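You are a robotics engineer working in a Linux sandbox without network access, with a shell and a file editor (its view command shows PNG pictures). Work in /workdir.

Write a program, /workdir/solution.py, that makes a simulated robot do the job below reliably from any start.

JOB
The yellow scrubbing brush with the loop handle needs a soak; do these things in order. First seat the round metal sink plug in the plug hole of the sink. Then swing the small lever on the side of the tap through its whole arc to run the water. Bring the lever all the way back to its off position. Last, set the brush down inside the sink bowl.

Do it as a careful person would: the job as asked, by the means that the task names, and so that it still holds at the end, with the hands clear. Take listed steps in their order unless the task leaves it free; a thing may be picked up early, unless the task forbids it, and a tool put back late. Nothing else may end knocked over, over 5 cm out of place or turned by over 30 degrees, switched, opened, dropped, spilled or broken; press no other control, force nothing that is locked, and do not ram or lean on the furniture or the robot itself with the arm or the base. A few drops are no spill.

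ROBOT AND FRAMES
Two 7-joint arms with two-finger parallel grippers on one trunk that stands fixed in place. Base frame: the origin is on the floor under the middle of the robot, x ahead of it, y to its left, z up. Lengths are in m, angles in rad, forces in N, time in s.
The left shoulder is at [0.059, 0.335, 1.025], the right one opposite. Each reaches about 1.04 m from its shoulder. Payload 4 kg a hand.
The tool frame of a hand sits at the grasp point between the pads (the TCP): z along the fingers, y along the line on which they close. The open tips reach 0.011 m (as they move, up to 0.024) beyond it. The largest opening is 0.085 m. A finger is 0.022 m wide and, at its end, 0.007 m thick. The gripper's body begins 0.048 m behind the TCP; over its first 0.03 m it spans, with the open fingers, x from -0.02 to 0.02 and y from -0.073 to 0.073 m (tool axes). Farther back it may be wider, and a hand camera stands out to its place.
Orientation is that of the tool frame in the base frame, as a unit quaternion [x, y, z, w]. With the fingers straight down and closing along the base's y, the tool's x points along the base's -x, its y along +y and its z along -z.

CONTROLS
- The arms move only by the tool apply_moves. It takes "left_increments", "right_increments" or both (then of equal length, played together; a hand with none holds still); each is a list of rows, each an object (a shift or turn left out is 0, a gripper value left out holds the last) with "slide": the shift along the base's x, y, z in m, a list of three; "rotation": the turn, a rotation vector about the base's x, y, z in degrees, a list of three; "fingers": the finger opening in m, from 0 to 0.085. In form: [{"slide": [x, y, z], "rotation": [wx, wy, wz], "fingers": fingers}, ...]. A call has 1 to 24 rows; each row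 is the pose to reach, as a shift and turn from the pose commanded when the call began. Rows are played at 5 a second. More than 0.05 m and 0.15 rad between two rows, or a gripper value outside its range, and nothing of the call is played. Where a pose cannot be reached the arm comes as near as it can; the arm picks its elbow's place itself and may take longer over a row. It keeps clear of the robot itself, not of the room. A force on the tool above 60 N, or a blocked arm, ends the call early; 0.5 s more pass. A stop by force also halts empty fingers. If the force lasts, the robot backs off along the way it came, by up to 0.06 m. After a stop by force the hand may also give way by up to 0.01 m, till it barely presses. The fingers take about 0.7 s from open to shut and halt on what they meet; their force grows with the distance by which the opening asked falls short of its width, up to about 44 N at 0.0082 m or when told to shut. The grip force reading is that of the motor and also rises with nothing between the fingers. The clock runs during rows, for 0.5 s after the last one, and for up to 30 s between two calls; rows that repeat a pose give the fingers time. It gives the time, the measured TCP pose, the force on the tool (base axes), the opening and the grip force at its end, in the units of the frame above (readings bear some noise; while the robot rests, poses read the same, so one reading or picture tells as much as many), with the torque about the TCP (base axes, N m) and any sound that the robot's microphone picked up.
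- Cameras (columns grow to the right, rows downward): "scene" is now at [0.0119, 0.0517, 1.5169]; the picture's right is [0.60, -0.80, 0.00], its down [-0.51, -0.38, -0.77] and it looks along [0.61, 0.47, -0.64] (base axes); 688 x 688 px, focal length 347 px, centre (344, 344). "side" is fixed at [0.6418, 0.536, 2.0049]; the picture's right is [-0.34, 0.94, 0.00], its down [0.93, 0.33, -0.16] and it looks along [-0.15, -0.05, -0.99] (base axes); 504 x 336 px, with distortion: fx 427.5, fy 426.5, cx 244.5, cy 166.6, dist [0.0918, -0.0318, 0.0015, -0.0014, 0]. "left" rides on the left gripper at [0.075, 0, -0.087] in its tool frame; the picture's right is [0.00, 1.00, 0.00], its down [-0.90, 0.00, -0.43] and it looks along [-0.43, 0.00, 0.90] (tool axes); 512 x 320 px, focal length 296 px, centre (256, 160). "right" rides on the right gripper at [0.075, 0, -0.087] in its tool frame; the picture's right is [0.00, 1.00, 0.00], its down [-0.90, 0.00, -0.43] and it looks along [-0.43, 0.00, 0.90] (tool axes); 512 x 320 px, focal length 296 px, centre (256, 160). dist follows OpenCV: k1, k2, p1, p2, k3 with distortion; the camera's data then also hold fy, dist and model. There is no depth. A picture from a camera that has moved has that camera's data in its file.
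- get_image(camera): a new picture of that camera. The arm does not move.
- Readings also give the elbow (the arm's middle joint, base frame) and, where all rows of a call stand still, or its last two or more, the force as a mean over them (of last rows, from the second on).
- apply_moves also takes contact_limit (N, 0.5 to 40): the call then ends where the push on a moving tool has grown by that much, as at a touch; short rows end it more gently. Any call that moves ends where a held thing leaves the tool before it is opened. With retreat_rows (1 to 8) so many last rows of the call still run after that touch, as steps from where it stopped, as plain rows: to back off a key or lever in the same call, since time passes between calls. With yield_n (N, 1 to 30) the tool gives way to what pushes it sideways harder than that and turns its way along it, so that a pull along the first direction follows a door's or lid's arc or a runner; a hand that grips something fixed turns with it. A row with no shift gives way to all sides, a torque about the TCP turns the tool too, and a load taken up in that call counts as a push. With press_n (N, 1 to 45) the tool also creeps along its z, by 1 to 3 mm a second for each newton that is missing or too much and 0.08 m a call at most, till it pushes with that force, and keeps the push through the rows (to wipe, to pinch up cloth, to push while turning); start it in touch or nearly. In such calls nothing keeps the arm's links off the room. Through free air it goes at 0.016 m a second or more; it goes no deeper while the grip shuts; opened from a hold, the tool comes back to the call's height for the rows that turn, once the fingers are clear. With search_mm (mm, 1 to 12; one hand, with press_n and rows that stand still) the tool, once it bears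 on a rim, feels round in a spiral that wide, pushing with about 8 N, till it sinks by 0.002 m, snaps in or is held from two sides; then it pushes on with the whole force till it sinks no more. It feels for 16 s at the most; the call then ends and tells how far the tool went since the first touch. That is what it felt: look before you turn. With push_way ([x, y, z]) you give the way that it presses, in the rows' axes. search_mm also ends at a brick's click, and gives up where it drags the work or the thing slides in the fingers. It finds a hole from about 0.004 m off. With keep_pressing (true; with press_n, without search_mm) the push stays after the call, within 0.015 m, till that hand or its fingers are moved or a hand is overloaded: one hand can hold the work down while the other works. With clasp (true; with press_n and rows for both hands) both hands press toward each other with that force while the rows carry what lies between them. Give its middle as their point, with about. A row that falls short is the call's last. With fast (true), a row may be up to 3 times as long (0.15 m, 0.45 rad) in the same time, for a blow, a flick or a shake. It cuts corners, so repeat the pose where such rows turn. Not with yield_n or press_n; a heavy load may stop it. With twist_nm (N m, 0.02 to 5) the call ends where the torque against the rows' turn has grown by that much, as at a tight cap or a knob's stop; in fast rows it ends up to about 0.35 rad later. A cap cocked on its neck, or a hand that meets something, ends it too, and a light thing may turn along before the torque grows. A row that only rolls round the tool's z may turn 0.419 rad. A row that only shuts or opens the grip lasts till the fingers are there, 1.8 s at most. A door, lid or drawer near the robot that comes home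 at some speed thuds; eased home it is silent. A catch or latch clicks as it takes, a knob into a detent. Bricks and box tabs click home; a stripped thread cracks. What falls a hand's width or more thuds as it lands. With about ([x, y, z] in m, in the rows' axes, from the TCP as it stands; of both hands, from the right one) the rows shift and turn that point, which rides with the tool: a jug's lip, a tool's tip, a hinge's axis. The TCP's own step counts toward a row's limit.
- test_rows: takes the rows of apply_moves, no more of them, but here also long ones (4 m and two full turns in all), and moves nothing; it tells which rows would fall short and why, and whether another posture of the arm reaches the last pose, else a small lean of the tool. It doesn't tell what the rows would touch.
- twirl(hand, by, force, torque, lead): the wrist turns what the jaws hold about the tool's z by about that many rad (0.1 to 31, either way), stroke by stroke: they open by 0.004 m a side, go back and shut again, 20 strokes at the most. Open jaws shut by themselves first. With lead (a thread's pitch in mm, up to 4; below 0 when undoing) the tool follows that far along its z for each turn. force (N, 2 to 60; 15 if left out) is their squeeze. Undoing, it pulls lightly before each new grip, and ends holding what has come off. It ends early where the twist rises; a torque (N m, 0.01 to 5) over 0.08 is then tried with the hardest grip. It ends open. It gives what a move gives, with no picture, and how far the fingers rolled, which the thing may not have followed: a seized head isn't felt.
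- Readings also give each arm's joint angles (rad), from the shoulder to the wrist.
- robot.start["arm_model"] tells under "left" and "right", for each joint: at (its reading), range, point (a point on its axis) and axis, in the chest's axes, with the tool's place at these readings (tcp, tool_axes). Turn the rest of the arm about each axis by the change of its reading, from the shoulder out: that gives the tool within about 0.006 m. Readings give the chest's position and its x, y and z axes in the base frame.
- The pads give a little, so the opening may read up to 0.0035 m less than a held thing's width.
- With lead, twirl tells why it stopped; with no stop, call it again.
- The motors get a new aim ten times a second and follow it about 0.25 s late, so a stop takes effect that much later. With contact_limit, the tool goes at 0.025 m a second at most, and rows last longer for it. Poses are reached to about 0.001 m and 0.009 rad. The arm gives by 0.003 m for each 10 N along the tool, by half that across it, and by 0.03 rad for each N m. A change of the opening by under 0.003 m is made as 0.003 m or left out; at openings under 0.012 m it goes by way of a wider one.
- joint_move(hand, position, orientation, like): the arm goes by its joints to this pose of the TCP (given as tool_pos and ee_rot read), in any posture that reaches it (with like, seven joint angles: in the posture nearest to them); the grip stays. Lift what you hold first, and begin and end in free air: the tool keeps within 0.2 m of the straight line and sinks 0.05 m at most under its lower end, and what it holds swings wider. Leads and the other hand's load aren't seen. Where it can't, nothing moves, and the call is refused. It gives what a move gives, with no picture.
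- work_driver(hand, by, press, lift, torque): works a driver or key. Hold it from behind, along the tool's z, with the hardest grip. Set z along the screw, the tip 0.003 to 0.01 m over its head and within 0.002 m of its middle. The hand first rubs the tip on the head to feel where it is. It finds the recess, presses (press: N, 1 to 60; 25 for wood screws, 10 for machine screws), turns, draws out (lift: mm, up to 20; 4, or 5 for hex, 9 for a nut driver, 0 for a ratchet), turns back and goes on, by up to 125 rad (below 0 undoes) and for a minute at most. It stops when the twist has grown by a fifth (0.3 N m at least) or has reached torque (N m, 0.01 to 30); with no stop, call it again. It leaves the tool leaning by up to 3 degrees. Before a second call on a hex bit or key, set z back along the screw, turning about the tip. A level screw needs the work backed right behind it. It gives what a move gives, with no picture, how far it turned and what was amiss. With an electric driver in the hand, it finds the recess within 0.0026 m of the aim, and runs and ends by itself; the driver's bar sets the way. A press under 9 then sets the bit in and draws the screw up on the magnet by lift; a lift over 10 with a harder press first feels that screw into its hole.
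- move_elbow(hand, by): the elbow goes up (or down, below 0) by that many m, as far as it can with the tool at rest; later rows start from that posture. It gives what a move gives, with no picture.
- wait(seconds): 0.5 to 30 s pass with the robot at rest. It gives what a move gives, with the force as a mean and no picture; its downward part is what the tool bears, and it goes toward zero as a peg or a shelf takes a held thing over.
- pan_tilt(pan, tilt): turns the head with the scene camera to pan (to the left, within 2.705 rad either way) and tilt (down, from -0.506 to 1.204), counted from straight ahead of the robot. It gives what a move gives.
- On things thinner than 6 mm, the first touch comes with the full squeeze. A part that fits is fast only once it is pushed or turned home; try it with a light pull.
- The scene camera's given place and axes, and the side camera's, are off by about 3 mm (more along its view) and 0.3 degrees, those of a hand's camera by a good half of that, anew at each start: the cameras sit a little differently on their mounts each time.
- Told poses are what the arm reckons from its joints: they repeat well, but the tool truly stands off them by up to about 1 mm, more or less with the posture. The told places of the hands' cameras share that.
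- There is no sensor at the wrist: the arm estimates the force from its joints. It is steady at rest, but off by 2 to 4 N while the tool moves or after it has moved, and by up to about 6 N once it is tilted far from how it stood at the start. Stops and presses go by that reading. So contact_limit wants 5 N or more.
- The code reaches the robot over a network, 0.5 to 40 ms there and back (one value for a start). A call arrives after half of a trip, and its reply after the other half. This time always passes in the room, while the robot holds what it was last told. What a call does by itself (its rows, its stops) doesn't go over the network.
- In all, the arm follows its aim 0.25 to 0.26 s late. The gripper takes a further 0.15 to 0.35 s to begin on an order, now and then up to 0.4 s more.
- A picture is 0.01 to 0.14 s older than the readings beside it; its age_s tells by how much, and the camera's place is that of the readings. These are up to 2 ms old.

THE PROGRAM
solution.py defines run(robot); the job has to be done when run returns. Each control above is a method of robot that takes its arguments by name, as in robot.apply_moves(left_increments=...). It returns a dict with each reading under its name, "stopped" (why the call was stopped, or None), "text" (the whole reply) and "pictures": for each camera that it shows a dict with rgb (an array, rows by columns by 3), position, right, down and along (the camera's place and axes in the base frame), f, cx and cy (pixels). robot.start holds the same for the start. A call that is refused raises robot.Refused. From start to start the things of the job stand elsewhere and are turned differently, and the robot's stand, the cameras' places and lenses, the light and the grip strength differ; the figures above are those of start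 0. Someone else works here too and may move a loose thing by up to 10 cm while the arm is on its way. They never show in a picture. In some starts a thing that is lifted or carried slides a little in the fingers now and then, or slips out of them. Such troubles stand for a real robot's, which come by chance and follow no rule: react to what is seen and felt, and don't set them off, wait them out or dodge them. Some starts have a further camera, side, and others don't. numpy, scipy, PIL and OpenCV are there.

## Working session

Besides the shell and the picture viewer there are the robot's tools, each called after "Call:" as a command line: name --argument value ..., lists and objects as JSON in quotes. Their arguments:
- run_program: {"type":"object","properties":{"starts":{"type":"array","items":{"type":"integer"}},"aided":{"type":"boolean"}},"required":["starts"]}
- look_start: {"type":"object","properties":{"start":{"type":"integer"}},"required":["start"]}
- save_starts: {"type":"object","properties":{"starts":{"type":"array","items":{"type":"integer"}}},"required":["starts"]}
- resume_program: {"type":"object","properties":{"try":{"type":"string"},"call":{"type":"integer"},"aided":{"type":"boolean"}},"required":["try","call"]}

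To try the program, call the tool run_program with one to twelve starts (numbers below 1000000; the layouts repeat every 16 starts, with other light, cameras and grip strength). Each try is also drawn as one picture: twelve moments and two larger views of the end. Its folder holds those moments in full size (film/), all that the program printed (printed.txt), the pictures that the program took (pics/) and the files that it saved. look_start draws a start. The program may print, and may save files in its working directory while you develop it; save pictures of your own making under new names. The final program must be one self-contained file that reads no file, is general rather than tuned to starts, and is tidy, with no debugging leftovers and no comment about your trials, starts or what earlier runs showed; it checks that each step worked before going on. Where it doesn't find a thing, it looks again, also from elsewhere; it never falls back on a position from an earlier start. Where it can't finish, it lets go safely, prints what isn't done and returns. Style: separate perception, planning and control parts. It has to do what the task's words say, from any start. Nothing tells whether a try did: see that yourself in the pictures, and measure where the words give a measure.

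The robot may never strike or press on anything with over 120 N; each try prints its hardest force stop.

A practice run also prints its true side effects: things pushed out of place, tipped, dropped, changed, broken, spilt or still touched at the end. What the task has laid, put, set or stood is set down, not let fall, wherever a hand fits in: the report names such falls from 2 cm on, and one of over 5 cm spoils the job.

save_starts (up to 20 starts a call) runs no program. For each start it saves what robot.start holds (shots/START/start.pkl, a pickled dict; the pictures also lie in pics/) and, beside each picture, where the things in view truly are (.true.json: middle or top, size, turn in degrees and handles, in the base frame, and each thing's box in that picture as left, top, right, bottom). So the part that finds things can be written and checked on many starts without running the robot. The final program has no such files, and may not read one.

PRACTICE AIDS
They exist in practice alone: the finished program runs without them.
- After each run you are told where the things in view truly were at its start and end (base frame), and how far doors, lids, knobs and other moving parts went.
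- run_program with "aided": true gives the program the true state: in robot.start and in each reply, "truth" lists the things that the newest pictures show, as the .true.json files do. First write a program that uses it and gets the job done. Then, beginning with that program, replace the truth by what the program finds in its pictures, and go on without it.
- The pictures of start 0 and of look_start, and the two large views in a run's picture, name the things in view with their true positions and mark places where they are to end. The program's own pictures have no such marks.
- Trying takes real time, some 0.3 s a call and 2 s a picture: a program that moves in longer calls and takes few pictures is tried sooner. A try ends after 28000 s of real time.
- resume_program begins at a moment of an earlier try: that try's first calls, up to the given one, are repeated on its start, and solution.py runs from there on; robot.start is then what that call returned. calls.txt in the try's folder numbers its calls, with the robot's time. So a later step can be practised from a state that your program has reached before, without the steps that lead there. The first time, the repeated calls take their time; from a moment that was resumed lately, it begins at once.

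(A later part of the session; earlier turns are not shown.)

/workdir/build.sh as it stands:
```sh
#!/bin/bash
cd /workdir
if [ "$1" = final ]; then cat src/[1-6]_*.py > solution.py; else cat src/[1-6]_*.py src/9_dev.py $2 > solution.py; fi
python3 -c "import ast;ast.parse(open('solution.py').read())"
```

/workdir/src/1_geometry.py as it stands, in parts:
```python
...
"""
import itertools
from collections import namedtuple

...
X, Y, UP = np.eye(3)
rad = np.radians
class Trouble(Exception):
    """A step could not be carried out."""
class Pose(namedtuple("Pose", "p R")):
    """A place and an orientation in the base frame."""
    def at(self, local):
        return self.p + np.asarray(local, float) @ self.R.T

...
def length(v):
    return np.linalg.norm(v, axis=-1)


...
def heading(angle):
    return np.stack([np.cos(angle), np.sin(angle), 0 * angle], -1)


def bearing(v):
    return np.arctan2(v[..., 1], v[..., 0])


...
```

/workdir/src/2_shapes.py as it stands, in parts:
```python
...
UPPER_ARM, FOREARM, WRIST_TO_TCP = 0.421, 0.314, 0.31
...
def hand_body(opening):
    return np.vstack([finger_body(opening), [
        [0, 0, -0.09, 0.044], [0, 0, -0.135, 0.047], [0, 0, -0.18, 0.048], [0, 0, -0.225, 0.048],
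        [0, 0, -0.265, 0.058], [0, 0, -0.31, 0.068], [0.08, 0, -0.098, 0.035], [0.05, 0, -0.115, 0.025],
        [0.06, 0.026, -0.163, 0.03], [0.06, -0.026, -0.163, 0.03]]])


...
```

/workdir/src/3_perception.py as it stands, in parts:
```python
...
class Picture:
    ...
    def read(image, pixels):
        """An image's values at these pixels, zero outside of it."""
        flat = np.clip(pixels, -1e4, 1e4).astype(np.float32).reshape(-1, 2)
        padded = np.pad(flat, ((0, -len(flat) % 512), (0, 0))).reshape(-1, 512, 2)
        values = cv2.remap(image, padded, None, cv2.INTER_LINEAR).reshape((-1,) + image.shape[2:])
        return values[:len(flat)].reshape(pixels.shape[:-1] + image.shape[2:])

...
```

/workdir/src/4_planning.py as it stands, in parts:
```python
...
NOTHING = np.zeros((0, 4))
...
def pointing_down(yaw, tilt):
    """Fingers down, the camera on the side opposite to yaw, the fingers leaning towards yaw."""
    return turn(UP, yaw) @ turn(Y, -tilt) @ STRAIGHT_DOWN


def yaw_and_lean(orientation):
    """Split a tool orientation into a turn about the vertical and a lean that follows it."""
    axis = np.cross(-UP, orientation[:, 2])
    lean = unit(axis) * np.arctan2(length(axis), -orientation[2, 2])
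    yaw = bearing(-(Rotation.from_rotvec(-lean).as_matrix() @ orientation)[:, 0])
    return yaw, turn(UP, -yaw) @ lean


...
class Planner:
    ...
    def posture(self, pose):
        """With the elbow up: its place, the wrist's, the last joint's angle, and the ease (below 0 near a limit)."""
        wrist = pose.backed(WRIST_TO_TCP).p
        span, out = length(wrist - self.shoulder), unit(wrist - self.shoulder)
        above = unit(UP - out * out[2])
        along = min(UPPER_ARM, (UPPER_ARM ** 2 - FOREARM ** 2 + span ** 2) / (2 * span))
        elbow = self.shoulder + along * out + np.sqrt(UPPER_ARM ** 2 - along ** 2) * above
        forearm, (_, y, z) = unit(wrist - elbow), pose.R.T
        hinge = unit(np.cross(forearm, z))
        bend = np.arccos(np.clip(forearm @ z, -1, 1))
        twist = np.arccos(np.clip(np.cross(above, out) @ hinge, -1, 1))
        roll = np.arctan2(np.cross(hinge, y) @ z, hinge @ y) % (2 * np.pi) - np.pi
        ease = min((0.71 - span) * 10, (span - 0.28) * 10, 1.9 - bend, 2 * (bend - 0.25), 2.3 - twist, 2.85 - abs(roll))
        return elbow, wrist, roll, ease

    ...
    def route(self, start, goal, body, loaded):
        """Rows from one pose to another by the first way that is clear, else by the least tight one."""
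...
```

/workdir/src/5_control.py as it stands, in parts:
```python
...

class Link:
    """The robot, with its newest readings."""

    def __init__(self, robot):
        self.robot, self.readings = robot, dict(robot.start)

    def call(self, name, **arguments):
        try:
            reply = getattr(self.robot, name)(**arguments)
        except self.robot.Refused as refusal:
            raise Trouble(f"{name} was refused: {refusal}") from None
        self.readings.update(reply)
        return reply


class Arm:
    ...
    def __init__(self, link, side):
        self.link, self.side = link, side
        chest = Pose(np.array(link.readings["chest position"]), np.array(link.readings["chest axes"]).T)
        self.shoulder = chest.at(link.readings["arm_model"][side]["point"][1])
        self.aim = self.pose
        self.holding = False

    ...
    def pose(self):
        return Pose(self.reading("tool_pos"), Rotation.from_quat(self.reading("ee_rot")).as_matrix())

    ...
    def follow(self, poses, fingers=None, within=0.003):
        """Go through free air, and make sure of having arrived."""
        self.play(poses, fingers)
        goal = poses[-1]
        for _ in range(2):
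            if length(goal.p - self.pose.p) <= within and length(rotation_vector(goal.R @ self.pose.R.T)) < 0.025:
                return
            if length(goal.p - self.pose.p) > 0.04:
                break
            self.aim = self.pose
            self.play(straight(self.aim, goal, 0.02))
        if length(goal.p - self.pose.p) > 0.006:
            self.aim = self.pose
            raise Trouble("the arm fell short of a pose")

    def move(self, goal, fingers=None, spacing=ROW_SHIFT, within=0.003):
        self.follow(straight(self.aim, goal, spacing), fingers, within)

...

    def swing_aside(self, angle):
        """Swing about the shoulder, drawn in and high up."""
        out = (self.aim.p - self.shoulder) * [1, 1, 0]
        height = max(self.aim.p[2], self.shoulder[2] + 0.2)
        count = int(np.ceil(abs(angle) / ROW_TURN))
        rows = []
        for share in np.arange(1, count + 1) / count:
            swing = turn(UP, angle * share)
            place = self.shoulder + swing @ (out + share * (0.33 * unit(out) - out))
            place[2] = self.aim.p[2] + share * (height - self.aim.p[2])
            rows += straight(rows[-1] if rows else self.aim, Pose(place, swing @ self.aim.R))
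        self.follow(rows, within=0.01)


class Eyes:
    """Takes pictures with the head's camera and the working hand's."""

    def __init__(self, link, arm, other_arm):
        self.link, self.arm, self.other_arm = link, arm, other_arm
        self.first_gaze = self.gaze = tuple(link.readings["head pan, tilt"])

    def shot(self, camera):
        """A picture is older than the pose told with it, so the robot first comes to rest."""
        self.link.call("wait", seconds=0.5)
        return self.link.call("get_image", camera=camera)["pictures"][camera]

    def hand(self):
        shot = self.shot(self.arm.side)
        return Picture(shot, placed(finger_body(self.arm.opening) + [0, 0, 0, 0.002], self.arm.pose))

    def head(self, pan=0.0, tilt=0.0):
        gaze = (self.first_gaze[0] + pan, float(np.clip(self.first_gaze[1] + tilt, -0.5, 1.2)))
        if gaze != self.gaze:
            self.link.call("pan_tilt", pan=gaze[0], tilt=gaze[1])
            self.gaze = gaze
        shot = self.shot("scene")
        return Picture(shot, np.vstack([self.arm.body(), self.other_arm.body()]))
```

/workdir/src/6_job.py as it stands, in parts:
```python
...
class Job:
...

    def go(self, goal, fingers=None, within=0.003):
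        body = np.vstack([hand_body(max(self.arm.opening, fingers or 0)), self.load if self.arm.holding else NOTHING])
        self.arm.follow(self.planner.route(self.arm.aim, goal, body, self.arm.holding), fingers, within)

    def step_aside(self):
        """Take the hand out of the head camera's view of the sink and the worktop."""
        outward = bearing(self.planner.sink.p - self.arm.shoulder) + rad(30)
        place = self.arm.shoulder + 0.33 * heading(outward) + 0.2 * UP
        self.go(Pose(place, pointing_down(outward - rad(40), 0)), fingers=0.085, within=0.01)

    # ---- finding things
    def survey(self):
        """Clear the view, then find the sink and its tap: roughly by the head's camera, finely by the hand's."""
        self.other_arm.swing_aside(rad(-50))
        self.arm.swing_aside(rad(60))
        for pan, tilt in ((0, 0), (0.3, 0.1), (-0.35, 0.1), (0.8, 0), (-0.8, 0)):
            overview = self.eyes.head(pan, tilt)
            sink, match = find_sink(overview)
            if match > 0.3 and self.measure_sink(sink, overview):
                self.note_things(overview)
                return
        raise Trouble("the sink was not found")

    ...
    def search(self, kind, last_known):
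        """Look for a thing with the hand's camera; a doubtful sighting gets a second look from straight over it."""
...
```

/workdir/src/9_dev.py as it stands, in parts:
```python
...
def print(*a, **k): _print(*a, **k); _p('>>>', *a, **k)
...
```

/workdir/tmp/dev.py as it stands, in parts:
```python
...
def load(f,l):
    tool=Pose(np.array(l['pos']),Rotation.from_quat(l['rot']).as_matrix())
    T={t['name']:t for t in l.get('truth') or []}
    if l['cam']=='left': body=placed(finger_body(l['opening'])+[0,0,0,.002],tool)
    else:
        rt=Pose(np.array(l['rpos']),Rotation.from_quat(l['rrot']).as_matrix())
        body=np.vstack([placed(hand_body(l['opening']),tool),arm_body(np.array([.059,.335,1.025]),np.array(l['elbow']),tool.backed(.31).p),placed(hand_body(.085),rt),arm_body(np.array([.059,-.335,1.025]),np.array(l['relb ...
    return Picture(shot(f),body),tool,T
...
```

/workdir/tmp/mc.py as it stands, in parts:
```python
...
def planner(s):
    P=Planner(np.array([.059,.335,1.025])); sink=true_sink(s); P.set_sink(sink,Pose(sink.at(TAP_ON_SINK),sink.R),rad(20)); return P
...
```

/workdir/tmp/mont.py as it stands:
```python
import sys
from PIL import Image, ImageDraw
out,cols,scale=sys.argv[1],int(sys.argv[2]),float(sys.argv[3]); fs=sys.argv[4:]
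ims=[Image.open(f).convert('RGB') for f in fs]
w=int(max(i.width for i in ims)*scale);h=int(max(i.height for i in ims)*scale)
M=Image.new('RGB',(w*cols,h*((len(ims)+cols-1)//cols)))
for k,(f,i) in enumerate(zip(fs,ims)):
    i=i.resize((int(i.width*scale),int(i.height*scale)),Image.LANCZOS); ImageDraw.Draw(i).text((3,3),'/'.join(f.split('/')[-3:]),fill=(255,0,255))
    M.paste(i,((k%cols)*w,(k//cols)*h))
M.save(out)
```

```bash
cd /workdir && cut -c1-400 runs/022_start214/dev.txt; python3 - <<'E'
import json,pickle,numpy as np
for s in (214,215,202,207,201):
    d=pickle.load(open(f'/workdir/shots/{s}/start.pkl','rb')); print(s,d['left_elbow'], d['pictures']['scene']['position'])
E
cd /workdir; python3 tmp/mont.py tmp/a.png 4 0.5 runs/018_start202/pics/005_scene.png runs/020_start215/pics/005_scene.png runs/018_start207/pics/005_scene.png runs/020_start213/pics/005_scene.png; ls runs/020_start215/pics | head -20; head -8 runs/020_start215/calls.txt runs/018_start202/calls.txt
```

```text
  [1] t4.1 swing_aside<survey [0.3172, 0.3322, 1.2216] F[0.1, 0.8, -0.7] op0.0853 q[-1.2, -0.2, -0.9, 1.4, -0.1, 1.9, -2.9] e1.4389  
  [2] t7.7 swing_aside<survey [0.2367, 0.6001, 1.2244] F[1.1, 1.4, -0.6] op0.0853 q[-3.1, -0.3, -1.6, 1.2, -0.3, 1.9, -2.7] e1.429  TEXT ['left hand out of reach, approached as far as the arm can: row 9 (row 9: joint 1 at its end (1 is at the shoulder); short by 0.025 m and 0.07 rad)']
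  [3] t8.4 swing_aside<survey [0.2353, 0.6013, 1.2254] F[1.3, 1.3, -0.6] op0.0853 q[-3.1, -0.2, -1.6, 1.2, -0.3, 1.9, -2.8] e1.4319  TEXT ['left hand out of reach, approached as far as the arm can: row 1 (row 1: joint 1 at its end (1 is at the shoulder); short by 0.01 m and 0.035 rad)']
  [4] t9.2 swing_aside<survey [0.234, 0.6031, 1.2253] F[1.6, 0.7, -0.6] op0.0853 q[-3.1, -0.3, -1.6, 1.2, -0.3, 1.9, -2.7] e1.429  TEXT ['left hand out of reach, approached as far as the arm can: row 1 (row 1: joint 1 at its end (1 is at the shoulder); short by 0.009 m and 0.035 rad)']
>>> Not done: find the sink, seat the plug, run the water and shut it off, set the brush in the bowl (the arm fell short of a pose).
214 [0.0249, 0.2651, 1.4389] [0.013  0.0566 1.5271]
215 [0.0649, 0.2498, 1.438] [0.0111 0.0585 1.5265]
202 [0.036, 0.2089, 1.427] [0.0103 0.0505 1.5127]
207 [0.1569, 0.2969, 1.4331] [0.0073 0.0533 1.5115]
201 [0.067, 0.337, 1.445] [0.0085 0.0598 1.5234]
000_left.json
000_left.png
000_right.json
000_right.png
000_scene.json
000_scene.png
000_side.json
000_side.png
005_scene.json
005_scene.png
009_left.json
009_left.png
012_left.json
012_left.png
016_left.json
016_left.png
019_left.json
019_left.png
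024_left.json
024_left.png
==> runs/020_start215/calls.txt <==
1 3.8 s apply_moves
2 6.2 s apply_moves
3 7.2 s wait
4 7.2 s get_image
5 11.3 s apply_moves
6 12.3 s wait
7 12.3 s get_image
8 14.6 s apply_moves

==> runs/018_start202/calls.txt <==
1 3.8 s apply_moves
2 6.5 s apply_moves
3 7.5 s wait
4 7.5 s get_image
5 11.7 s apply_moves
6 12.7 s wait
7 12.7 s get_image
8 14.9 s apply_moves
```

View /workdir/tmp/a.png

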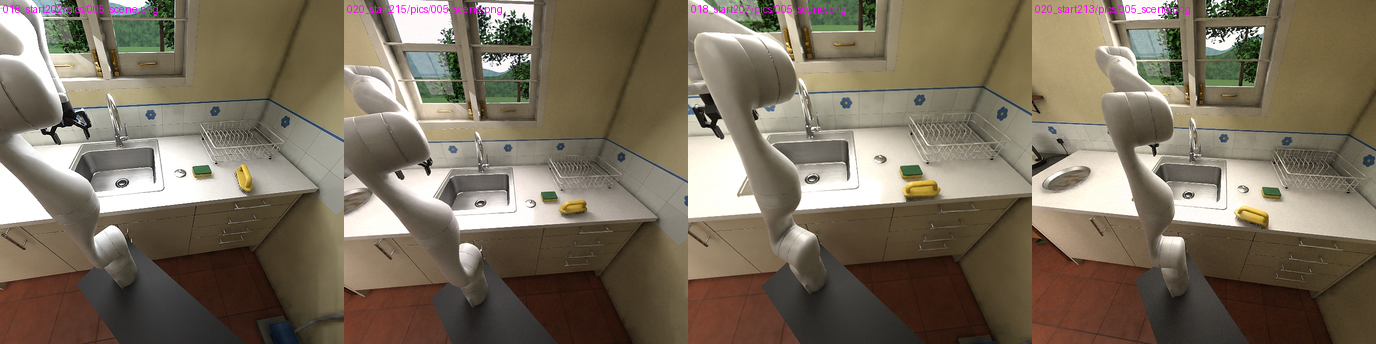

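```bash
cd /workdir; cat > tmp/t36.py <<'E'
import re,glob,sys,numpy as np,collections
for f in sorted(glob.glob('runs/0[01]*_start*/dev.txt')+glob.glob('runs/02*_start*/dev.txt')):
    Q=[];W=[]
    for l in open(f):
        m=re.search(r'\] t[\d.]+ (\S+) .* q\[([^\]]*)\] e([\d.]+)',l)
        if m: Q.append([float(x) for x in m.group(2).split(',')]); W.append(m.group(1))
    if len(Q)<10: continue
    Q=np.array(Q); i=Q[2:,1].argmin()+2
    oor=sum('out of reach' in l for l in open(f))
    print(f[5:-8],'q1',Q[:,0].min(),Q[:,0].max(),'q2min',Q[i,1],W[i][:28],'q3',Q[:,2].min(),Q[:,2].max(),'q5',Q[:,4].min(),Q[:,4].max(),'q7',Q[:,6].min(),Q[:,6].max(),'oor',oor)
E
python3 tmp/t36.py; grep -h "q\[" runs/019_start201/dev.txt | sed -E 's/.*\] t([0-9.]+) (\S+) (\[[^]]*\]).* (q\[[^]]*\]) (e[0-9.]+).*/\1 \2 \3 \4 \5/' | awk 'NR%3==0' | cut -c1-150
```

```text
008_start1 q1 -1.6 0.4 q2min 0.0 go<measure_sink<survey q3 -1.1 1.3 q5 -1.1 1.1 q7 -2.8 1.1 oor 0
008_start2 q1 -1.8 -0.2 q2min 0.1 go<measure_sink<survey q3 -1.0 0.2 q5 -0.4 1.5 q7 -2.8 1.8 oor 0
008_start3 q1 -1.1 0.1 q2min 0.0 go<measure_sink<survey q3 -0.4 0.9 q5 -0.8 1.3 q7 -2.8 0.3 oor 0
008_start4 q1 -2.3 0.1 q2min -0.4 go<step_aside<let_go q3 -1.4 1.0 q5 -0.8 1.2 q7 -2.8 0.8 oor 0
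008_start5 q1 -1.3 0.1 q2min 0.0 go<measure_sink<survey q3 -0.4 0.9 q5 -0.7 1.2 q7 -2.8 1.6 oor 0
008_start6 q1 -1.1 0.3 q2min 0.0 go<measure_sink<survey q3 -0.6 0.9 q5 -0.8 1.2 q7 -2.8 1.3 oor 0
009_start10 q1 -1.0 -0.3 q2min 0.1 go<measure_sink<survey q3 -0.1 0.6 q5 -0.5 -0.0 q7 -2.8 -1.9 oor 0
009_start11 q1 -1.2 0.8 q2min 0.0 go<measure_sink<survey q3 -0.2 1.0 q5 -0.9 0.7 q7 -2.8 2.3 oor 0
009_start12 q1 -0.9 0.2 q2min 0.0 go<measure_sink<survey q3 -0.3 1.7 q5 -0.9 0.7 q7 -2.8 1.7 oor 0
009_start7 q1 -1.3 -0.0 q2min 0.0 go<measure_sink<survey q3 -0.9 0.5 q5 -0.5 0.5 q7 -2.9 2.2 oor 0
009_start8 q1 -1.4 0.2 q2min -0.5 go<try_view<search q3 -0.8 0.6 q5 -0.5 0.3 q7 -2.8 2.4 oor 0
009_start9 q1 -0.9 0.1 q2min -0.1 go<try_view<search q3 -0.9 0.8 q5 -0.7 0.6 q7 -2.8 1.7 oor 0
010_start13 q1 -1.6 -0.0 q2min 0.0 go<measure_sink<survey q3 -1.3 0.6 q5 -0.6 1.3 q7 -2.8 0.1 oor 0
010_start14 q1 -1.2 -0.0 q2min 0.0 go<measure_sink<survey q3 -1.0 0.6 q5 -0.5 1.3 q7 -2.8 0.1 oor 0
010_start15 q1 -1.6 -0.0 q2min 0.0 go<measure_sink<survey q3 -0.8 0.7 q5 -0.6 1.3 q7 -2.8 1.9 oor 0
011_start10 q1 -1.2 0.5 q2min -0.1 go<approach<pick_up q3 -0.7 0.8 q5 -0.5 1.1 q7 -2.8 2.0 oor 0
011_start3 q1 -0.9 -0.0 q2min -0.1 go<search<pick_up q3 -0.2 1.0 q5 -0.8 0.1 q7 -2.8 0.4 oor 0
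011_start5 q1 -1.6 -0.1 q2min 0.0 go<measure_sink<survey q3 0.1 0.9 q5 -0.9 -0.0 q7 -2.8 -1.3 oor 0
011_start6 q1 -1.0 0.1 q2min -0.0 go<approach<pick_up q3 -0.2 1.0 q5 -0.9 0.1 q7 -2.8 0.9 oor 0
011_start8 q1 -1.2 -0.3 q2min 0.0 go<measure_sink<survey q3 0.0 1.1 q5 -1.1 0.7 q7 -2.8 1.9 oor 0
011_start9 q1 -1.2 0.1 q2min -0.2 go<search<pick_up q3 -0.0 0.8 q5 -0.9 -0.0 q7 -2.8 -0.0 oor 0
013_start11 q1 -0.7 0.5 q2min -0.2 go<search<pick_up q3 -0.1 1.9 q5 -0.9 0.8 q7 -2.8 2.7 oor 0
013_start5 q1 -0.7 0.6 q2min -0.2 go<search<pick_up q3 0.2 1.4 q5 -1.4 0.2 q7 -2.8 2.4 oor 0
013_start7 q1 -1.1 0.0 q2min 0.0 go<measure_sink<survey q3 -0.6 0.5 q5 -0.6 0.2 q7 -2.9 1.1 oor 0
013_start8 q1 -0.9 1.6 q2min -0.9 feel<set_down<put_brush q3 -0.2 2.5 q5 -1.0 1.2 q7 -2.8 2.1 oor 0
015_start113 q1 -0.7 1.4 q2min -0.4 go<search<pick_up q3 0.3 1.8 q5 -1.4 0.4 q7 -2.9 2.2 oor 0
015_start115 q1 -1.0 0.6 q2min -0.3 go<step_aside<let_go q3 -0.1 1.3 q5 -0.6 0.8 q7 -2.8 -1.8 oor 0
016_start113 q1 -0.8 0.5 q2min 0.0 go<measure_sink<survey q3 0.0 1.4 q5 -0.9 0.4 q7 -2.9 -0.9 oor 0
016_start114 q1 -0.9 0.5 q2min 0.0 go<measure_sink<survey q3 -0.0 1.2 q5 -0.6 0.7 q7 -2.8 -1.3 oor 0
016_start115 q1 -1.0 0.4 q2min 0.0 go<measure_sink<survey q3 -0.1 1.5 q5 -0.5 0.8 q7 -2.8 0.5 oor 0
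016_start116 q1 -0.9 0.5 q2min 0.1 go<measure_sink<survey q3 0.1 1.4 q5 -0.8 0.6 q7 -2.8 -1.1 oor 0
017_start115 q1 -1.0 0.4 q2min 0.0 go<measure_sink<survey q3 -0.1 1.4 q5 -0.5 0.8 q7 -2.8 0.6 oor 0
017_start116 q1 -0.9 0.5 q2min 0.1 go<measure_sink<survey q3 0.1 1.4 q5 -0.8 0.6 q7 -2.8 -1.1 oor 0
017_start119 q1 -1.0 0.5 q2min 0.0 go<measure_sink<survey q3 -0.2 1.3 q5 -0.7 0.6 q7 -2.8 0.9 oor 0
017_start9 q1 -0.9 0.5 q2min 0.0 go<measure_sink<survey q3 0.2 1.5 q5 -1.0 0.5 q7 -2.8 -0.7 oor 0
019_start201 q1 -0.9 0.6 q2min 0.0 go<measure_sink<survey q3 0.1 1.4 q5 -1.1 0.5 q7 -2.8 -0.7 oor 0
13.2 go<measure_sink<survey [0.2371, 0.7, 1.1476] q[-0.8, 0.1, 0.7, 1.4, -0.3, 1.5, -1.9] e1.4409
24.0 approach<pick_up [0.5304, 0.3871, 1.0007] q[-0.1, 0.3, 0.2, 1.7, -0.3, 1.0, -2.2] e1.4261
31.2 grip<pick_up<seat_plug [0.5443, 0.3804, 0.9481] q[-0.1, 0.4, 0.1, 1.8, -0.3, 0.8, -2.2] e1.414
41.1 lower_plug<put_plug [0.392, 0.7654, 0.829] q[-0.8, 0.7, 0.3, 1.7, -0.7, 0.7, -1.8] e1.344
47.0 feel<put_plug<seat_plug [0.3923, 0.7653, 0.78] q[-0.9, 0.8, 0.3, 1.7, -0.7, 0.6, -1.7] e1.32
52.3 nudge<press_down<press_plug_home<put_plug [0.3933, 0.7659, 0.7729] q[-0.9, 0.8, 0.3, 1.7, -0.8, 0.6, -1.7] e1.3159
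55.9 nudge<resists_pull<press_plug_home<put_plug [0.3933, 0.7657, 0.773] q[-0.9, 0.8, 0.3, 1.7, -0.7, 0.6, -1.7] e1.3171
65.5 go<measure_tap<run_water [0.5321, 0.6481, 1.108] q[0.5, 0.8, 1.1, 1.5, 0.5, 1.0, -1.9] e1.3171
75.8 feel<throw_lever<bring_lever<run_water [0.5859, 0.8667, 1.0424] q[-0.0, 1.0, 1.0, 1.1, 0.4, 0.8, -1.8] e1.238
83.2 push_lever<throw_lever<bring_lever<run_water [0.5487, 0.8237, 1.0247] q[0.1, 1.0, 1.0, 1.4, 0.5, 0.6, -1.9] e1.2521
86.5 release<throw_lever<bring_lever<run_water [0.5498, 0.8303, 1.0255] q[0.1, 1.0, 1.0, 1.3, 0.4, 0.7, -1.9] e1.253
91.5 throw_lever<bring_lever [0.5548, 0.7744, 1.0483] q[0.2, 0.9, 1.0, 1.4, 0.4, 0.8, -1.9] e1.269
100.9 push_lever<throw_lever<bring_lever<run_water [0.5848, 0.8739, 1.0441] q[-0.1, 1.0, 1.0, 1.1, 0.4, 0.8, -1.8] e1.2352
103.6 push_lever<throw_lever<bring_lever<run_water [0.5904, 0.88, 1.0443] q[-0.1, 1.0, 0.9, 1.0, 0.4, 0.8, -1.8] e1.2309
107.1 throw_lever<bring_lever<run_water [0.5903, 0.877, 1.0418] q[-0.1, 1.0, 0.9, 1.1, 0.4, 0.8, -1.8] e1.231
111.2 bring_lever<run_water [0.5846, 0.7841, 1.0743] q[0.2, 0.9, 1.0, 1.2, 0.4, 0.9, -1.8] e1.2661
121.7 approach<pick_up [0.5402, 0.2084, 1.0393] q[0.6, 0.3, 0.6, 1.7, -0.5, 1.0, -2.1] e1.431
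128.2 pick_up [0.5558, 0.1923, 1.0388] q[0.6, 0.3, 0.6, 1.7, -0.6, 1.0, -2.1] e1.4259
138.1 feel<set_down<put_brush [0.3801, 0.644, 0.8192] q[-0.6, 0.7, 0.7, 1.9, -1.1, 1.1, -0.7] e1.331
141.4 release<set_down<put_brush [0.3792, 0.6436, 0.8191] q[-0.6, 0.7, 0.7, 1.9, -1.1, 1.1, -0.7] e1.3322
```

```bash
cd /workdir && cat tmp/mc.py; (time python3 tmp/mc.py 1 150) 2>&1 | tail -15; python3 -c "
import pickle; d=pickle.load(open('shots/214/start.pkl','rb')); print(d['arm_model']['right'])"
```

```text
exec(open('/workdir/tmp/dev.py').read())
import collections
def planner(s):
    P=Planner(np.array([.059,.335,1.025])); sink=true_sink(s); P.set_sink(sink,Pose(sink.at(TAP_ON_SINK),sink.R),rad(20)); return P
seed=int(sys.argv[1]); N=int(sys.argv[2]); rng=np.random.default_rng(seed)
stats=collections.Counter(); worst=[]
def go(P,a,b,op,load=None,tag=''):
    body=np.vstack([hand_body(op),NOTHING if load is None else load])
    t=time.time()
    try: rows=P.route(a,b,body,load is not None)
    except Trouble: raise Trouble('route '+tag)
    prev=a
    for r in rows:
        assert length(r.p-prev.p)<.05 and length(rotation_vector(r.R@prev.R.T))<.15; prev=r
    assert length(rotation_vector(rows[-1].R@b.R.T))<1e-6
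    g,e=P.rate(rows,body).min(1); worst.append((round(g,3),round(e,2),len(rows),round(time.time()-t,1),tag,desc)); return b
def aside(P):
    o=bearing(P.sink.p-P.shoulder)+rad(30); return Pose(P.shoulder+.33*heading(o)+.2*UP,pointing_down(o-rad(40),0))
for n in range(N):
    P=planner(rng.choice([0,0,3])); S=P.sink
    inb=rng.random()<.3
    def spot(m,inb):
        while True:
            l=np.array([rng.uniform(-.21,.21),rng.uniform(-.2,.14),0]) if inb else np.array([rng.uniform(.23,.8),rng.uniform(-.31,-.08),BOWL_DEPTH])
            if (inb and bowl_margin(l)>m) or not inb: return l
    kind=rng.choice(['plug','brush','brush'])
    try:
        if kind=='plug':
            l=spot(.036,inb)
            if not inb: l[0]=rng.uniform(.25,.54); l[1]=rng.uniform(-.31,.1)
            obj=Pose(S.at(l),np.eye(3)); body=PLUG_BODY; desc=f'plug {mm(l)}'
            cur=Pose(S.at([.12,-.15,.36]),pointing_down(bearing(S.R[:,1])+rad(-20),rad(15)))
        else:
            roll=rng.choice(BRUSH_ROLLS,p=[.6,.2,.2])
            while True:
                l=spot(.03,inb); yaw=rng.uniform(-np.pi,np.pi); obj=resting_brush(np.array([*S.at(l),yaw,0,roll]))
                if not inb or bowl_margin(S.local(obj.at(BRUSH_CORNERS))).min()>0: break
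            body=BRUSH_BODY; desc=f'brush {mm(l)} yaw{np.degrees(yaw):.0f} roll{np.degrees(roll):.0f}'
            P.things['plug']=placed(PLUG_BODY,S); cur=lever_pose(P.tap,rad(10),P.lever_fork()).backed(.08); P.note_lever()
        if inb or rng.random()<.3: cur=go(P,cur,P.view(obj.p,cur),.085,tag='view')
        g=(P.plug_grasp if kind=='plug' else P.brush_grasp)(obj,cur); tool=obj.times(g.hold)
        P.things[kind]=placed(body,obj); cur=go(P,cur,looking(tool,FAR_LOOK),.085,tag='look'); P.things.pop(kind)
        cur=tool.shifted(.05*UP); load=placed(body,g.hold.inverse())
        goal=P.over_hole(P.plug_seat(g.hold).times(g.hold).R) if kind=='plug' else P.brush_place(g.hold,cur).times(g.hold).shifted(.04*UP)
        stop=P.lane(cur,cur.times(g.hold.inverse()))
        if stop is not None: cur=go(P,cur,stop,.026,load,'lane')
        cur=go(P,cur,goal,.026,load,'carry '+kind)
        cur=go(P,cur.backed(.02),aside(P),.085,tag='aside')
        stats[kind,'bowl' if inb else 'top','ok']+=1
    except Trouble as t:
        stats[kind,'bowl' if inb else 'top','fail']+=1; print(desc,'->',t,flush=True)
print(dict(stats)); print('gap',sorted(worst)[:6]); print('ease',sorted(worst,key=lambda w:w[1])[:6]); print('rows',sorted(worst,key=lambda w:-w[2])[:4]); print('time',sorted(worst,key=lambda w:-w[3])[:3])
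brush [129.1  67.5   0. ] yaw150 roll-107 -> route carry brush
brush [88.  45.9  0. ] yaw110 roll107 -> route look
{(np.str_('brush'), 'top', 'ok'): 70, (np.str_('plug'), 'top', 'ok'): 37, (np.str_('brush'), 'bowl', 'ok'): 23, (np.str_('plug'), 'bowl', 'ok'): 18, (np.str_('brush'), 'bowl', 'fail'): 2}
gap [(np.float64(-0.001), np.float64(0.75), 11, 0.0, 'carry brush', 'brush [72.1 87.3  0. ] yaw158 roll0'), (np.float64(0.006), np.float64(0.73), 4, 0.0, 'carry brush', 'brush [-128.1  -92.5    0. ] yaw174 roll-107'), (np.float64(0.008), np.float64(-0.01), 29, 0.4, 'carry brush', 'brush [  80.4 -139.3    0. ] yaw-37 roll-107'), (np.float64(0.008), np.float64(0.18), 16, 0.0, 'look', 'brush [  80.4 -139.3    0. ] yaw-37 roll-107'), (np.float64(0.01), np.float64(1.04), 8, 0.0, 'carry brush', 'brush [ -55.6 -114.4    0. ] yaw-140 roll0'), (np.float64(0.011), np.float64(0.22), 45, 0.1, 'carry plug', 'plug [-169.    51.9    0. ]')]
ease [(np.float64(0.045), np.float64(-0.06), 32, 0.4, 'aside', 'brush [ -28.3 -107.1    0. ] yaw-56 roll-107'), (np.float64(0.008), np.float64(-0.01), 29, 0.4, 'carry brush', 'brush [  80.4 -139.3    0. ] yaw-37 roll-107'), (np.float64(0.033), np.float64(0.0), 42, 0.0, 'aside', 'brush [90.3 29.7  0. ] yaw79 roll-107'), (np.float64(0.043), np.float64(0.0), 39, 0.0, 'aside', 'brush [ 714.3 -146.3  170. ] yaw-108 roll0'), (np.float64(0.032), np.float64(-0.0), 27, 0.4, 'view', 'brush [ 238.8 -240.4  170. ] yaw91 roll-107'), (np.float64(0.043), np.float64(0.01), 29, 0.4, 'aside', 'brush [-22.3 -73.6   0. ] yaw-8 roll-107')]
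rows [(np.float64(0.036), np.float64(0.04), 58, 0.6, 'aside', 'brush [ 784.9 -248.9  170. ] yaw141 roll0'), (np.float64(0.021), np.float64(0.02), 50, 0.5, 'carry brush', 'brush [-55.2  -8.8   0. ] yaw146 roll107'), (np.float64(0.011), np.float64(0.22), 45, 0.1, 'carry plug', 'plug [-169.    51.9    0. ]'), (np.float64(0.024), np.float64(0.04), 44, 0.7, 'aside', 'brush [ 76.2 -50.4   0. ] yaw-30 roll107')]
time [(np.float64(0.024), np.float64(0.04), 44, 0.7, 'aside', 'brush [ 76.2 -50.4   0. ] yaw-30 roll107'), (np.float64(0.036), np.float64(0.04), 58, 0.6, 'aside', 'brush [ 784.9 -248.9  170. ] yaw141 roll0'), (np.float64(0.021), np.float64(0.02), 50, 0.5, 'carry brush', 'brush [-55.2  -8.8   0. ] yaw146 roll107')]

real	0m52.561s
user	0m52.719s
sys	0m0.032s
{'at': [0.85696, 0.42185, 0.00244, 0.9622, -0.00122, 1.75755, 2.28673], 'range': [[-3.05433, 3.05433], [-2.19911, 2.19911], [-3.05433, 3.05433], [0.03491, 2.53073], [-3.05433, 3.05433], [-2.04204, 2.04204], [-3.05433, 3.05433]], 'point': [[0.06, -0.33, -0.1284], [0.0641, -0.3335, 0.0], [0.1253, -0.2726, 0.1919], [0.1769, -0.2033, 0.3839], [0.3065, -0.0446, 0.4226], [0.3747, 0.034, 0.4423], [0.3745, 0.0342, 0.2748]], 'axis': [[0.0, 0.0, 1.0], [-0.7558, 0.6548, 0.0], [-0.2681, -0.3094, -0.9124], [-0.7543, 0.6565, -0.001], [-0.6449, -0.7413, -0.1858], [-0.7545, 0.6563, 0.0002], [0.0, -0.0003, 1.0]], 'slides': [False, False, False, False, False, False, False], 'tcp': [0.3745, 0.0342, 0.1328], 'tool_axes': [[-1.0, 0.0, 0.0], [0.0, 1.0, 0.0003], [0.0, 0.0003, -1.0]]}
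```

```bash
cd /workdir && python3 - <<'E'
def sub(p,a,b):
    s=open(p).read(); assert s.count(a)==1,(p,a,s.count(a)); open(p,'w').write(s.replace(a,b))
p='src/4_planning.py'
sub(p,'''def yaw_and_lean(orientation):''','''def resting_pose(shoulder, azimuth):
    """High up and drawn in, in a direction from the shoulder."""
    return Pose(shoulder + 0.35 * heading(azimuth) + 0.2 * UP, pointing_down(azimuth - rad(40), 0))


def yaw_and_lean(orientation):''')
sub(p,'''        ease = min((0.71 - span) * 10, (span - 0.28) * 10, 1.9 - bend, 2 * (bend - 0.25), 2.3 - twist, 2.85 - abs(roll))
''','''        forward = (elbow - self.shoulder) @ heading(bearing(out)) / UPPER_ARM
        ease = min((0.71 - span) * 10, (span - 0.28) * 10, 0.4 + forward, 1.9 - bend, 2 * (bend - 0.25), 2.3 - twist,
                   2.85 - abs(roll))
''')
p='src/5_control.py'
sub(p,'''class Link:''','''class FellShort(Trouble):
    """The arm did not get to a pose in free air."""


class Link:''')
sub(p,'''        self.shoulder = chest.at(link.readings["arm_model"][side]["point"][1])
''','''        model = link.readings["arm_model"][side]
        self.shoulder, self.sense = chest.at(model["point"][1]), np.sign(model["axis"][0][2])
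''')
sub(p,'''        if length(goal.p - self.pose.p) > 0.006:
            self.aim = self.pose
            raise Trouble("the arm fell short of a pose")''','''        if length(goal.p - self.pose.p) > max(within, 0.006):
            self.aim = self.pose
            raise FellShort("the arm fell short of a pose")''')
s=open(p).read(); a=s.index('    def swing_aside'); b=s.index('\n\nclass Eyes')
s=s[:a]+'''    def rest(self, azimuth):
        """Go to a resting pose; if possible by the joints, which leaves the elbow up and the shoulder unwound."""
        goal = resting_pose(self.shoulder, azimuth)
        joints = [self.sense * azimuth, 0.1, 0, 1.25, 0, 1.8, self.sense * rad(140)]
        with contextlib.suppress(Trouble):
            self.link.call("joint_move", hand=self.side, position=goal.p.tolist(), like=np.array(joints).tolist(),
                           orientation=Rotation.from_matrix(goal.R).as_quat().tolist())
            self.aim = self.pose
        if length(goal.p - self.pose.p) > 0.04:
            self.move(goal, within=0.04)
'''+s[b:]
open(p,'w').write(s)
sub('src/1_geometry.py','import itertools\n','import contextlib\nimport itertools\n')
p='src/6_job.py'
sub(p,'''    def go(self, goal, fingers=None, within=0.003):
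        body = np.vstack([hand_body(max(self.arm.opening, fingers or 0)), self.load if self.arm.holding else NOTHING])
        self.arm.follow(self.planner.route(self.arm.aim, goal, body, self.arm.holding), fingers, within)
''','''    def travel(self, goal, fingers, within):
        body = np.vstack([hand_body(max(self.arm.opening, fingers or 0)), self.load if self.arm.holding else NOTHING])
        self.arm.follow(self.planner.route(self.arm.aim, goal, body, self.arm.holding), fingers, within)

    def go(self, goal, fingers=None, within=0.003):
        """Go by a clear route. If the arm falls short, it is drawn in, unwound and sent once more."""
        try:
            self.travel(goal, fingers, within)
        except FellShort:
            azimuth = bearing(self.arm.aim.p - self.arm.shoulder)
            self.travel(resting_pose(self.arm.shoulder, azimuth), None, 0.04)
            self.arm.rest(azimuth)
            self.travel(goal, fingers, within)
''')
sub(p,'''        place = self.arm.shoulder + 0.33 * heading(outward) + 0.2 * UP
        self.go(Pose(place, pointing_down(outward - rad(40), 0)), fingers=0.085, within=0.01)
''','''        self.go(resting_pose(self.arm.shoulder, outward), fingers=0.085, within=0.02)
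''')
sub(p,'''        self.other_arm.swing_aside(rad(-50))
        self.arm.swing_aside(rad(60))
''','''        self.other_arm.rest(rad(-5))
        self.arm.rest(rad(90))
''')
sub('tmp/mc.py',"return Pose(P.shoulder+.33*heading(o)+.2*UP,pointing_down(o-rad(40),0))","return resting_pose(P.shoulder,o)")
E
./build.sh; awk 'length>120' src/[1-6]*.py; (python3 tmp/mc.py 1 150 | cut -c1-600) & (python3 tmp/mc.py 2 150 | cut -c1-600 > tmp/mc2.txt); wait; cat tmp/mc2.txt
```

```text
brush [129.1  67.5   0. ] yaw150 roll-107 -> route carry brush
brush [88.  45.9  0. ] yaw110 roll107 -> route look
{(np.str_('brush'), 'top', 'ok'): 70, (np.str_('plug'), 'top', 'ok'): 37, (np.str_('brush'), 'bowl', 'ok'): 23, (np.str_('plug'), 'bowl', 'ok'): 18, (np.str_('brush'), 'bowl', 'fail'): 2}
gap [(np.float64(-0.001), np.float64(0.75), 11, 0.0, 'carry brush', 'brush [72.1 87.3  0. ] yaw158 roll0'), (np.float64(0.006), np.float64(0.73), 4, 0.0, 'carry brush', 'brush [-128.1  -92.5    0. ] yaw174 roll-107'), (np.float64(0.008), np.float64(-0.01), 29, 0.4, 'carry brush', 'brush [  80.4 -139.3    0. ] yaw-37 roll-107'), (np.float64(0.008), np.float64(0.18), 16, 0.0, 'look', 'brush [  80.4 -139.3    0. ] yaw-37 roll-107'), (np.float64(0.01), np.float64(0.91), 8, 0.0, 'carry brush', 'brush [ -55.6 -114.4    0. ] yaw-140 roll0'), (np.float64(0.011), np.float64(0.22), 45, 0.1, 'carry plug'
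ease [(np.float64(0.045), np.float64(-0.06), 33, 0.5, 'aside', 'brush [ -28.3 -107.1    0. ] yaw-56 roll-107'), (np.float64(0.008), np.float64(-0.01), 29, 0.4, 'carry brush', 'brush [  80.4 -139.3    0. ] yaw-37 roll-107'), (np.float64(0.033), np.float64(-0.01), 30, 0.0, 'aside', 'brush [ 267.3 -271.8  170. ] yaw-80 roll107'), (np.float64(0.033), np.float64(-0.0), 42, 0.1, 'aside', 'brush [90.3 29.7  0. ] yaw79 roll-107'), (np.float64(0.043), np.float64(0.01), 29, 0.4, 'aside', 'brush [-22.3 -73.6   0. ] yaw-8 roll-107'), (np.float64(0.109), np.float64(0.02), 11, 0.0, 'look', 'plug [536.6   0.
rows [(np.float64(0.036), np.float64(0.03), 58, 0.7, 'aside', 'brush [ 784.9 -248.9  170. ] yaw141 roll0'), (np.float64(0.021), np.float64(0.02), 50, 0.6, 'carry brush', 'brush [-55.2  -8.8   0. ] yaw146 roll107'), (np.float64(0.011), np.float64(0.22), 45, 0.1, 'carry plug', 'plug [-169.    51.9    0. ]'), (np.float64(0.026), np.float64(0.03), 44, 0.0, 'aside', 'brush [ 76.2 -50.4   0. ] yaw-30 roll107')]
time [(np.float64(0.036), np.float64(0.03), 58, 0.7, 'aside', 'brush [ 784.9 -248.9  170. ] yaw141 roll0'), (np.float64(0.021), np.float64(0.02), 50, 0.6, 'carry brush', 'brush [-55.2  -8.8   0. ] yaw146 roll107'), (np.float64(0.033), np.float64(0.03), 42, 0.6, 'aside', 'brush [750.6 -86.5 170. ] yaw76 roll0')]
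{(np.str_('plug'), 'bowl', 'ok'): 15, (np.str_('brush'), 'bowl', 'ok'): 28, (np.str_('brush'), 'top', 'ok'): 76, (np.str_('plug'), 'top', 'ok'): 31}
gap [(np.float64(-0.001), np.float64(0.47), 23, 0.0, 'look', 'plug [ 137.5 -162.5    0. ]'), (np.float64(0.007), np.float64(0.62), 30, 0.1, 'carry plug', 'plug [ 137.5 -162.5    0. ]'), (np.float64(0.008), np.float64(0.69), 15, 0.1, 'carry brush', 'brush [126.1 -22.4   0. ] yaw-49 roll-107'), (np.float64(0.008), np.float64(0.72), 9, 0.0, 'carry brush', 'brush [  57.  -148.9    0. ] yaw-17 roll0'), (np.float64(0.014), np.float64(0.81), 13, 0.0, 'carry plug', 'plug [ 158.7 -163.     0. ]'), (np.float64(0.015), np.float64(0.45), 3, 0.0, 'look', 'plug [-108.4   39.4    0. ]')]
ease [(np.float64(0.017), np.float64(-0.02), 34, 0.6, 'carry brush', 'brush [ 773.5 -104.1  170. ] yaw97 roll-107'), (np.float64(0.044), np.float64(-0.01), 32, 0.0, 'aside', 'brush [138.2 -73.4   0. ] yaw-86 roll0'), (np.float64(0.031), np.float64(0.0), 29, 0.1, 'view', 'brush [260.1 -85.4 170. ] yaw41 roll107'), (np.float64(0.034), np.float64(0.0), 30, 0.0, 'aside', 'brush [574.9 -87.4 170. ] yaw-164 roll-107'), (np.float64(0.034), np.float64(0.0), 30, 0.0, 'aside', 'brush [ 649.6 -165.3  170. ] yaw-176 roll-107'), (np.float64(0.049), np.float64(0.01), 51, 0.0, 'aside', 'brush [-121.8  -50.2 
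rows [(np.float64(0.021), np.float64(0.1), 59, 0.8, 'carry plug', 'plug [-159.    76.7    0. ]'), (np.float64(0.051), np.float64(0.03), 56, 0.0, 'aside', 'brush [ 650.  -107.1  170. ] yaw-140 roll-107'), (np.float64(0.044), np.float64(0.03), 56, 0.0, 'aside', 'brush [-5.8 59.   0. ] yaw-101 roll0'), (np.float64(0.027), np.float64(0.53), 55, 0.2, 'look', 'brush [-5.8 59.   0. ] yaw-101 roll0')]
time [(np.float64(0.021), np.float64(0.1), 59, 0.8, 'carry plug', 'plug [-159.    76.7    0. ]'), (np.float64(0.024), np.float64(0.26), 31, 0.6, 'carry brush', 'brush [ 792.8 -167.5  170. ] yaw-118 roll0'), (np.float64(0.017), np.float64(-0.02), 34, 0.6, 'carry brush', 'brush [ 773.5 -104.1  170. ] yaw97 roll-107')]
```

Call:
run_program --starts '[214,202,207,215]' --aided true

```text
start 214: the program ran to its end; ended at 156 s after 99 calls; force stops 0; side effects: none; picture: runs/023_start214/film.png
truly, at the start (base frame, m): plug middle [0.489, 0.41, 0.923], turned 124.0 degrees; kitchen sink plug hole top [0.398, 0.766, 0.74], turned -45.0 degrees; tap lever middle [0.585, 0.869, 0.982], turned to -0.0 degrees (shut 0.0, open 40.0); scrubbing brush middle [0.608, 0.148, 0.952], turned -42.0 degrees; sink bowl inside top [0.377, 0.745, 0.74], turned -45.0 degrees; sponge middle [0.635, 0.264, 0.926]
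truly, at the end (base frame, m): plug middle [0.397, 0.765, 0.754], turned 168.0 degrees; kitchen sink plug hole top [0.398, 0.766, 0.74], turned -45.0 degrees; tap lever middle [0.585, 0.869, 0.982], turned to -0.0 degrees (shut 0.0, open 40.0); scrubbing brush middle [0.327, 0.852, 0.782], turned 45.0 degrees; sink bowl inside top [0.377, 0.745, 0.74], turned -45.0 degrees; pump valve middle [0.364, -0.673, 0.99], turned to -0.0 degrees (shut 0.0, open 90.0); tap spout middle [0.51, 0.84, 1.182], turned to 20.0 degrees (shut 0.0, open 60.0)
truly, parts that move: tap lever turns from 0 (shut) to 40 (open) degrees: -0 at the start, -0 to 40 on the way, -0 at the end; tap spout turns from 0 (shut) to 60 (open) degrees: 20 at the start, 20 to 20 on the way, 20 at the end; right kitchen window bolt slides from 0 (shut) to 26 (open) mm: -0 at the start, -0 to -0 on the way, -0 at the end; left kitchen window bolt slides from 0 (shut) to 26 (open) mm: -0 at the start, -0 to -0 on the way, -0 at the end; top drawer slides from 0 (shut) to 475 (open) mm: 0 at the start, 0 to 0 on the way, 0 at the end; second drawer slides from 0 (shut) to 475 (open) mm: 0 at the start, 0 to 0 on the way, 0 at the end; pump valve turns from 0 (shut) to 90 (open) degrees: -0 at the start, -0 to -0 on the way, -0 at the end
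The plug is pressed in 0.7 mm off centre and holds under a light pull.
The lever is against its stop at 40 degrees.
The lever is against its stop at 0 degrees.
The brush rests in the bowl.
The job is done.

start 202: the program ran to its end; ended at 263 s after 199 calls; force stops 0; side effects: none; picture: runs/023_start202/film.png
truly, at the start (base frame, m): plug middle [0.56, 0.406, 0.923], turned -111.0 degrees; kitchen sink plug hole top [0.398, 0.766, 0.74], turned -45.0 degrees; tap lever middle [0.585, 0.869, 0.982], turned to -0.0 degrees (shut 0.0, open 40.0); scrubbing brush middle [0.694, 0.102, 0.952], turned -147.0 degrees; sink bowl inside top [0.377, 0.745, 0.74], turned -45.0 degrees; sponge middle [0.632, 0.313, 0.926]
truly, at the end (base frame, m): plug middle [0.398, 0.767, 0.754], turned -73.0 degrees; kitchen sink plug hole top [0.398, 0.766, 0.74], turned -45.0 degrees; tap lever middle [0.585, 0.869, 0.982], turned to -0.0 degrees (shut 0.0, open 40.0); scrubbing brush middle [0.277, 0.73, 0.782], turned -90.0 degrees; sink bowl inside top [0.377, 0.745, 0.74], turned -45.0 degrees; pump valve middle [0.364, -0.673, 0.99], turned to -0.0 degrees (shut 0.0, open 90.0); tap spout middle [0.51, 0.84, 1.182], turned to 20.0 degrees (shut 0.0, open 60.0)
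truly, parts that move: tap lever turns from 0 (shut) to 40 (open) degrees: -0 at the start, -0 to 40 on the way, -0 at the end; tap spout turns from 0 (shut) to 60 (open) degrees: 20 at the start, 20 to 20 on the way, 20 at the end; top drawer slides from 0 (shut) to 475 (open) mm: 0 at the start, 0 to 0 on the way, 0 at the end; right kitchen window bolt slides from 0 (shut) to 26 (open) mm: -0 at the start, -0 to -0 on the way, -0 at the end; left kitchen window bolt slides from 0 (shut) to 26 (open) mm: -0 at the start, -0 to -0 on the way, -0 at the end; second drawer slides from 0 (shut) to 475 (open) mm: 0 at the start, 0 to 0 on the way, 0 at the end; left sink cupboard door turns from 0 (shut) to 94 (open) degrees: 0 at the start, 0 to 0 on the way, 0 at the end; pump valve turns from 0 (shut) to 90 (open) degrees: -0 at the start, -0 to -0 on the way, -0 at the end
The plug is pressed in 1.2 mm off centre and holds under a light pull.
The lever is against its stop at 40 degrees.
The lever is against its stop at 1 degrees.
Trying the brush again; over the worktop, it slipped out of the fingers.
Trying the brush again; over the worktop, it slipped out of the fingers.
The brush rests in the bowl.
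The job is done.

start 207: the program ran to its end; ended at 147 s after 95 calls; force stops 0; side effects: none; picture: runs/023_start207/film.png
truly, at the start (base frame, m): plug middle [0.638, 0.444, 0.923], turned 144.0 degrees; kitchen sink plug hole top [0.398, 0.766, 0.74], turned -45.0 degrees; tap lever middle [0.585, 0.869, 0.982], turned to -0.0 degrees (shut 0.0, open 40.0); scrubbing brush middle [0.548, 0.17, 0.952], turned -44.0 degrees; sink bowl inside top [0.377, 0.745, 0.74], turned -45.0 degrees; sponge middle [0.637, 0.267, 0.926]; tap spout middle [0.51, 0.84, 1.182], turned to 20.0 degrees (shut 0.0, open 60.0)
truly, at the end (base frame, m): plug middle [0.397, 0.766, 0.755], turned -171.0 degrees; kitchen sink plug hole top [0.398, 0.766, 0.74], turned -45.0 degrees; tap lever middle [0.585, 0.869, 0.982], turned to -0.0 degrees (shut 0.0, open 40.0); scrubbing brush middle [0.388, 0.645, 0.782], turned -30.0 degrees; sink bowl inside top [0.377, 0.745, 0.74], turned -45.0 degrees; pump valve middle [0.364, -0.673, 0.99], turned to -0.0 degrees (shut 0.0, open 90.0); tap spout middle [0.51, 0.84, 1.182], turned to 20.0 degrees (shut 0.0, open 60.0)
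truly, parts that move: tap lever turns from 0 (shut) to 40 (open) degrees: -0 at the start, -0 to 40 on the way, -0 at the end; tap spout turns from 0 (shut) to 60 (open) degrees: 20 at the start, 20 to 20 on the way, 20 at the end; top drawer slides from 0 (shut) to 475 (open) mm: 0 at the start, 0 to 0 on the way, 0 at the end; right kitchen window bolt slides from 0 (shut) to 26 (open) mm: -0 at the start, -0 to -0 on the way, -0 at the end; left kitchen window bolt slides from 0 (shut) to 26 (open) mm: -0 at the start, -0 to -0 on the way, -0 at the end; pump valve turns from 0 (shut) to 90 (open) degrees: -0 at the start, -0 to -0 on the way, -0 at the end
The plug is pressed in 0.4 mm off centre and holds under a light pull.
The lever is against its stop at 40 degrees.
The lever is against its stop at 0 degrees.
The brush rests in the bowl.
The job is done.

start 215: the program ran to its end; ended at 150 s after 97 calls; force stops 0; side effects: none; picture: runs/023_start215/film.png
truly, at the start (base frame, m): plug middle [0.515, 0.375, 0.923], turned 21.0 degrees; kitchen sink plug hole top [0.398, 0.766, 0.74], turned -45.0 degrees; tap lever middle [0.585, 0.869, 0.982], turned to -0.0 degrees (shut 0.0, open 40.0); scrubbing brush middle [0.618, 0.161, 0.952], turned 139.0 degrees; sink bowl inside top [0.377, 0.745, 0.74], turned -45.0 degrees; sponge middle [0.63, 0.315, 0.926]; tap spout middle [0.51, 0.84, 1.182], turned to 20.0 degrees (shut 0.0, open 60.0)
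truly, at the end (base frame, m): plug middle [0.398, 0.767, 0.753], turned 70.0 degrees; kitchen sink plug hole top [0.398, 0.766, 0.74], turned -45.0 degrees; tap lever middle [0.585, 0.869, 0.982], turned to -0.0 degrees (shut 0.0, open 40.0); scrubbing brush middle [0.302, 0.827, 0.782], turned -105.0 degrees; sink bowl inside top [0.377, 0.745, 0.74], turned -45.0 degrees; pump valve middle [0.364, -0.673, 0.99], turned to -0.0 degrees (shut 0.0, open 90.0); tap spout middle [0.51, 0.84, 1.182], turned to 20.0 degrees (shut 0.0, open 60.0)
truly, parts that move: tap lever turns from 0 (shut) to 40 (open) degrees: -0 at the start, -0 to 40 on the way, -0 at the end; tap spout turns from 0 (shut) to 60 (open) degrees: 20 at the start, 20 to 20 on the way, 20 at the end; top drawer slides from 0 (shut) to 475 (open) mm: 0 at the start, 0 to 0 on the way, 0 at the end; right kitchen window bolt slides from 0 (shut) to 26 (open) mm: -0 at the start, -0 to -0 on the way, -0 at the end; left kitchen window bolt slides from 0 (shut) to 26 (open) mm: -0 at the start, -0 to -0 on the way, -0 at the end; second drawer slides from 0 (shut) to 475 (open) mm: 0 at the start, 0 to 0 on the way, 0 at the end; pump valve turns from 0 (shut) to 90 (open) degrees: -0 at the start, -0 to -0 on the way, -0 at the end
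The plug is pressed in 1.0 mm off centre and holds under a light pull.
The lever is against its stop at 40 degrees.
The lever is against its stop at 1 degrees.
The brush rests in the bowl.
The job is done.
```

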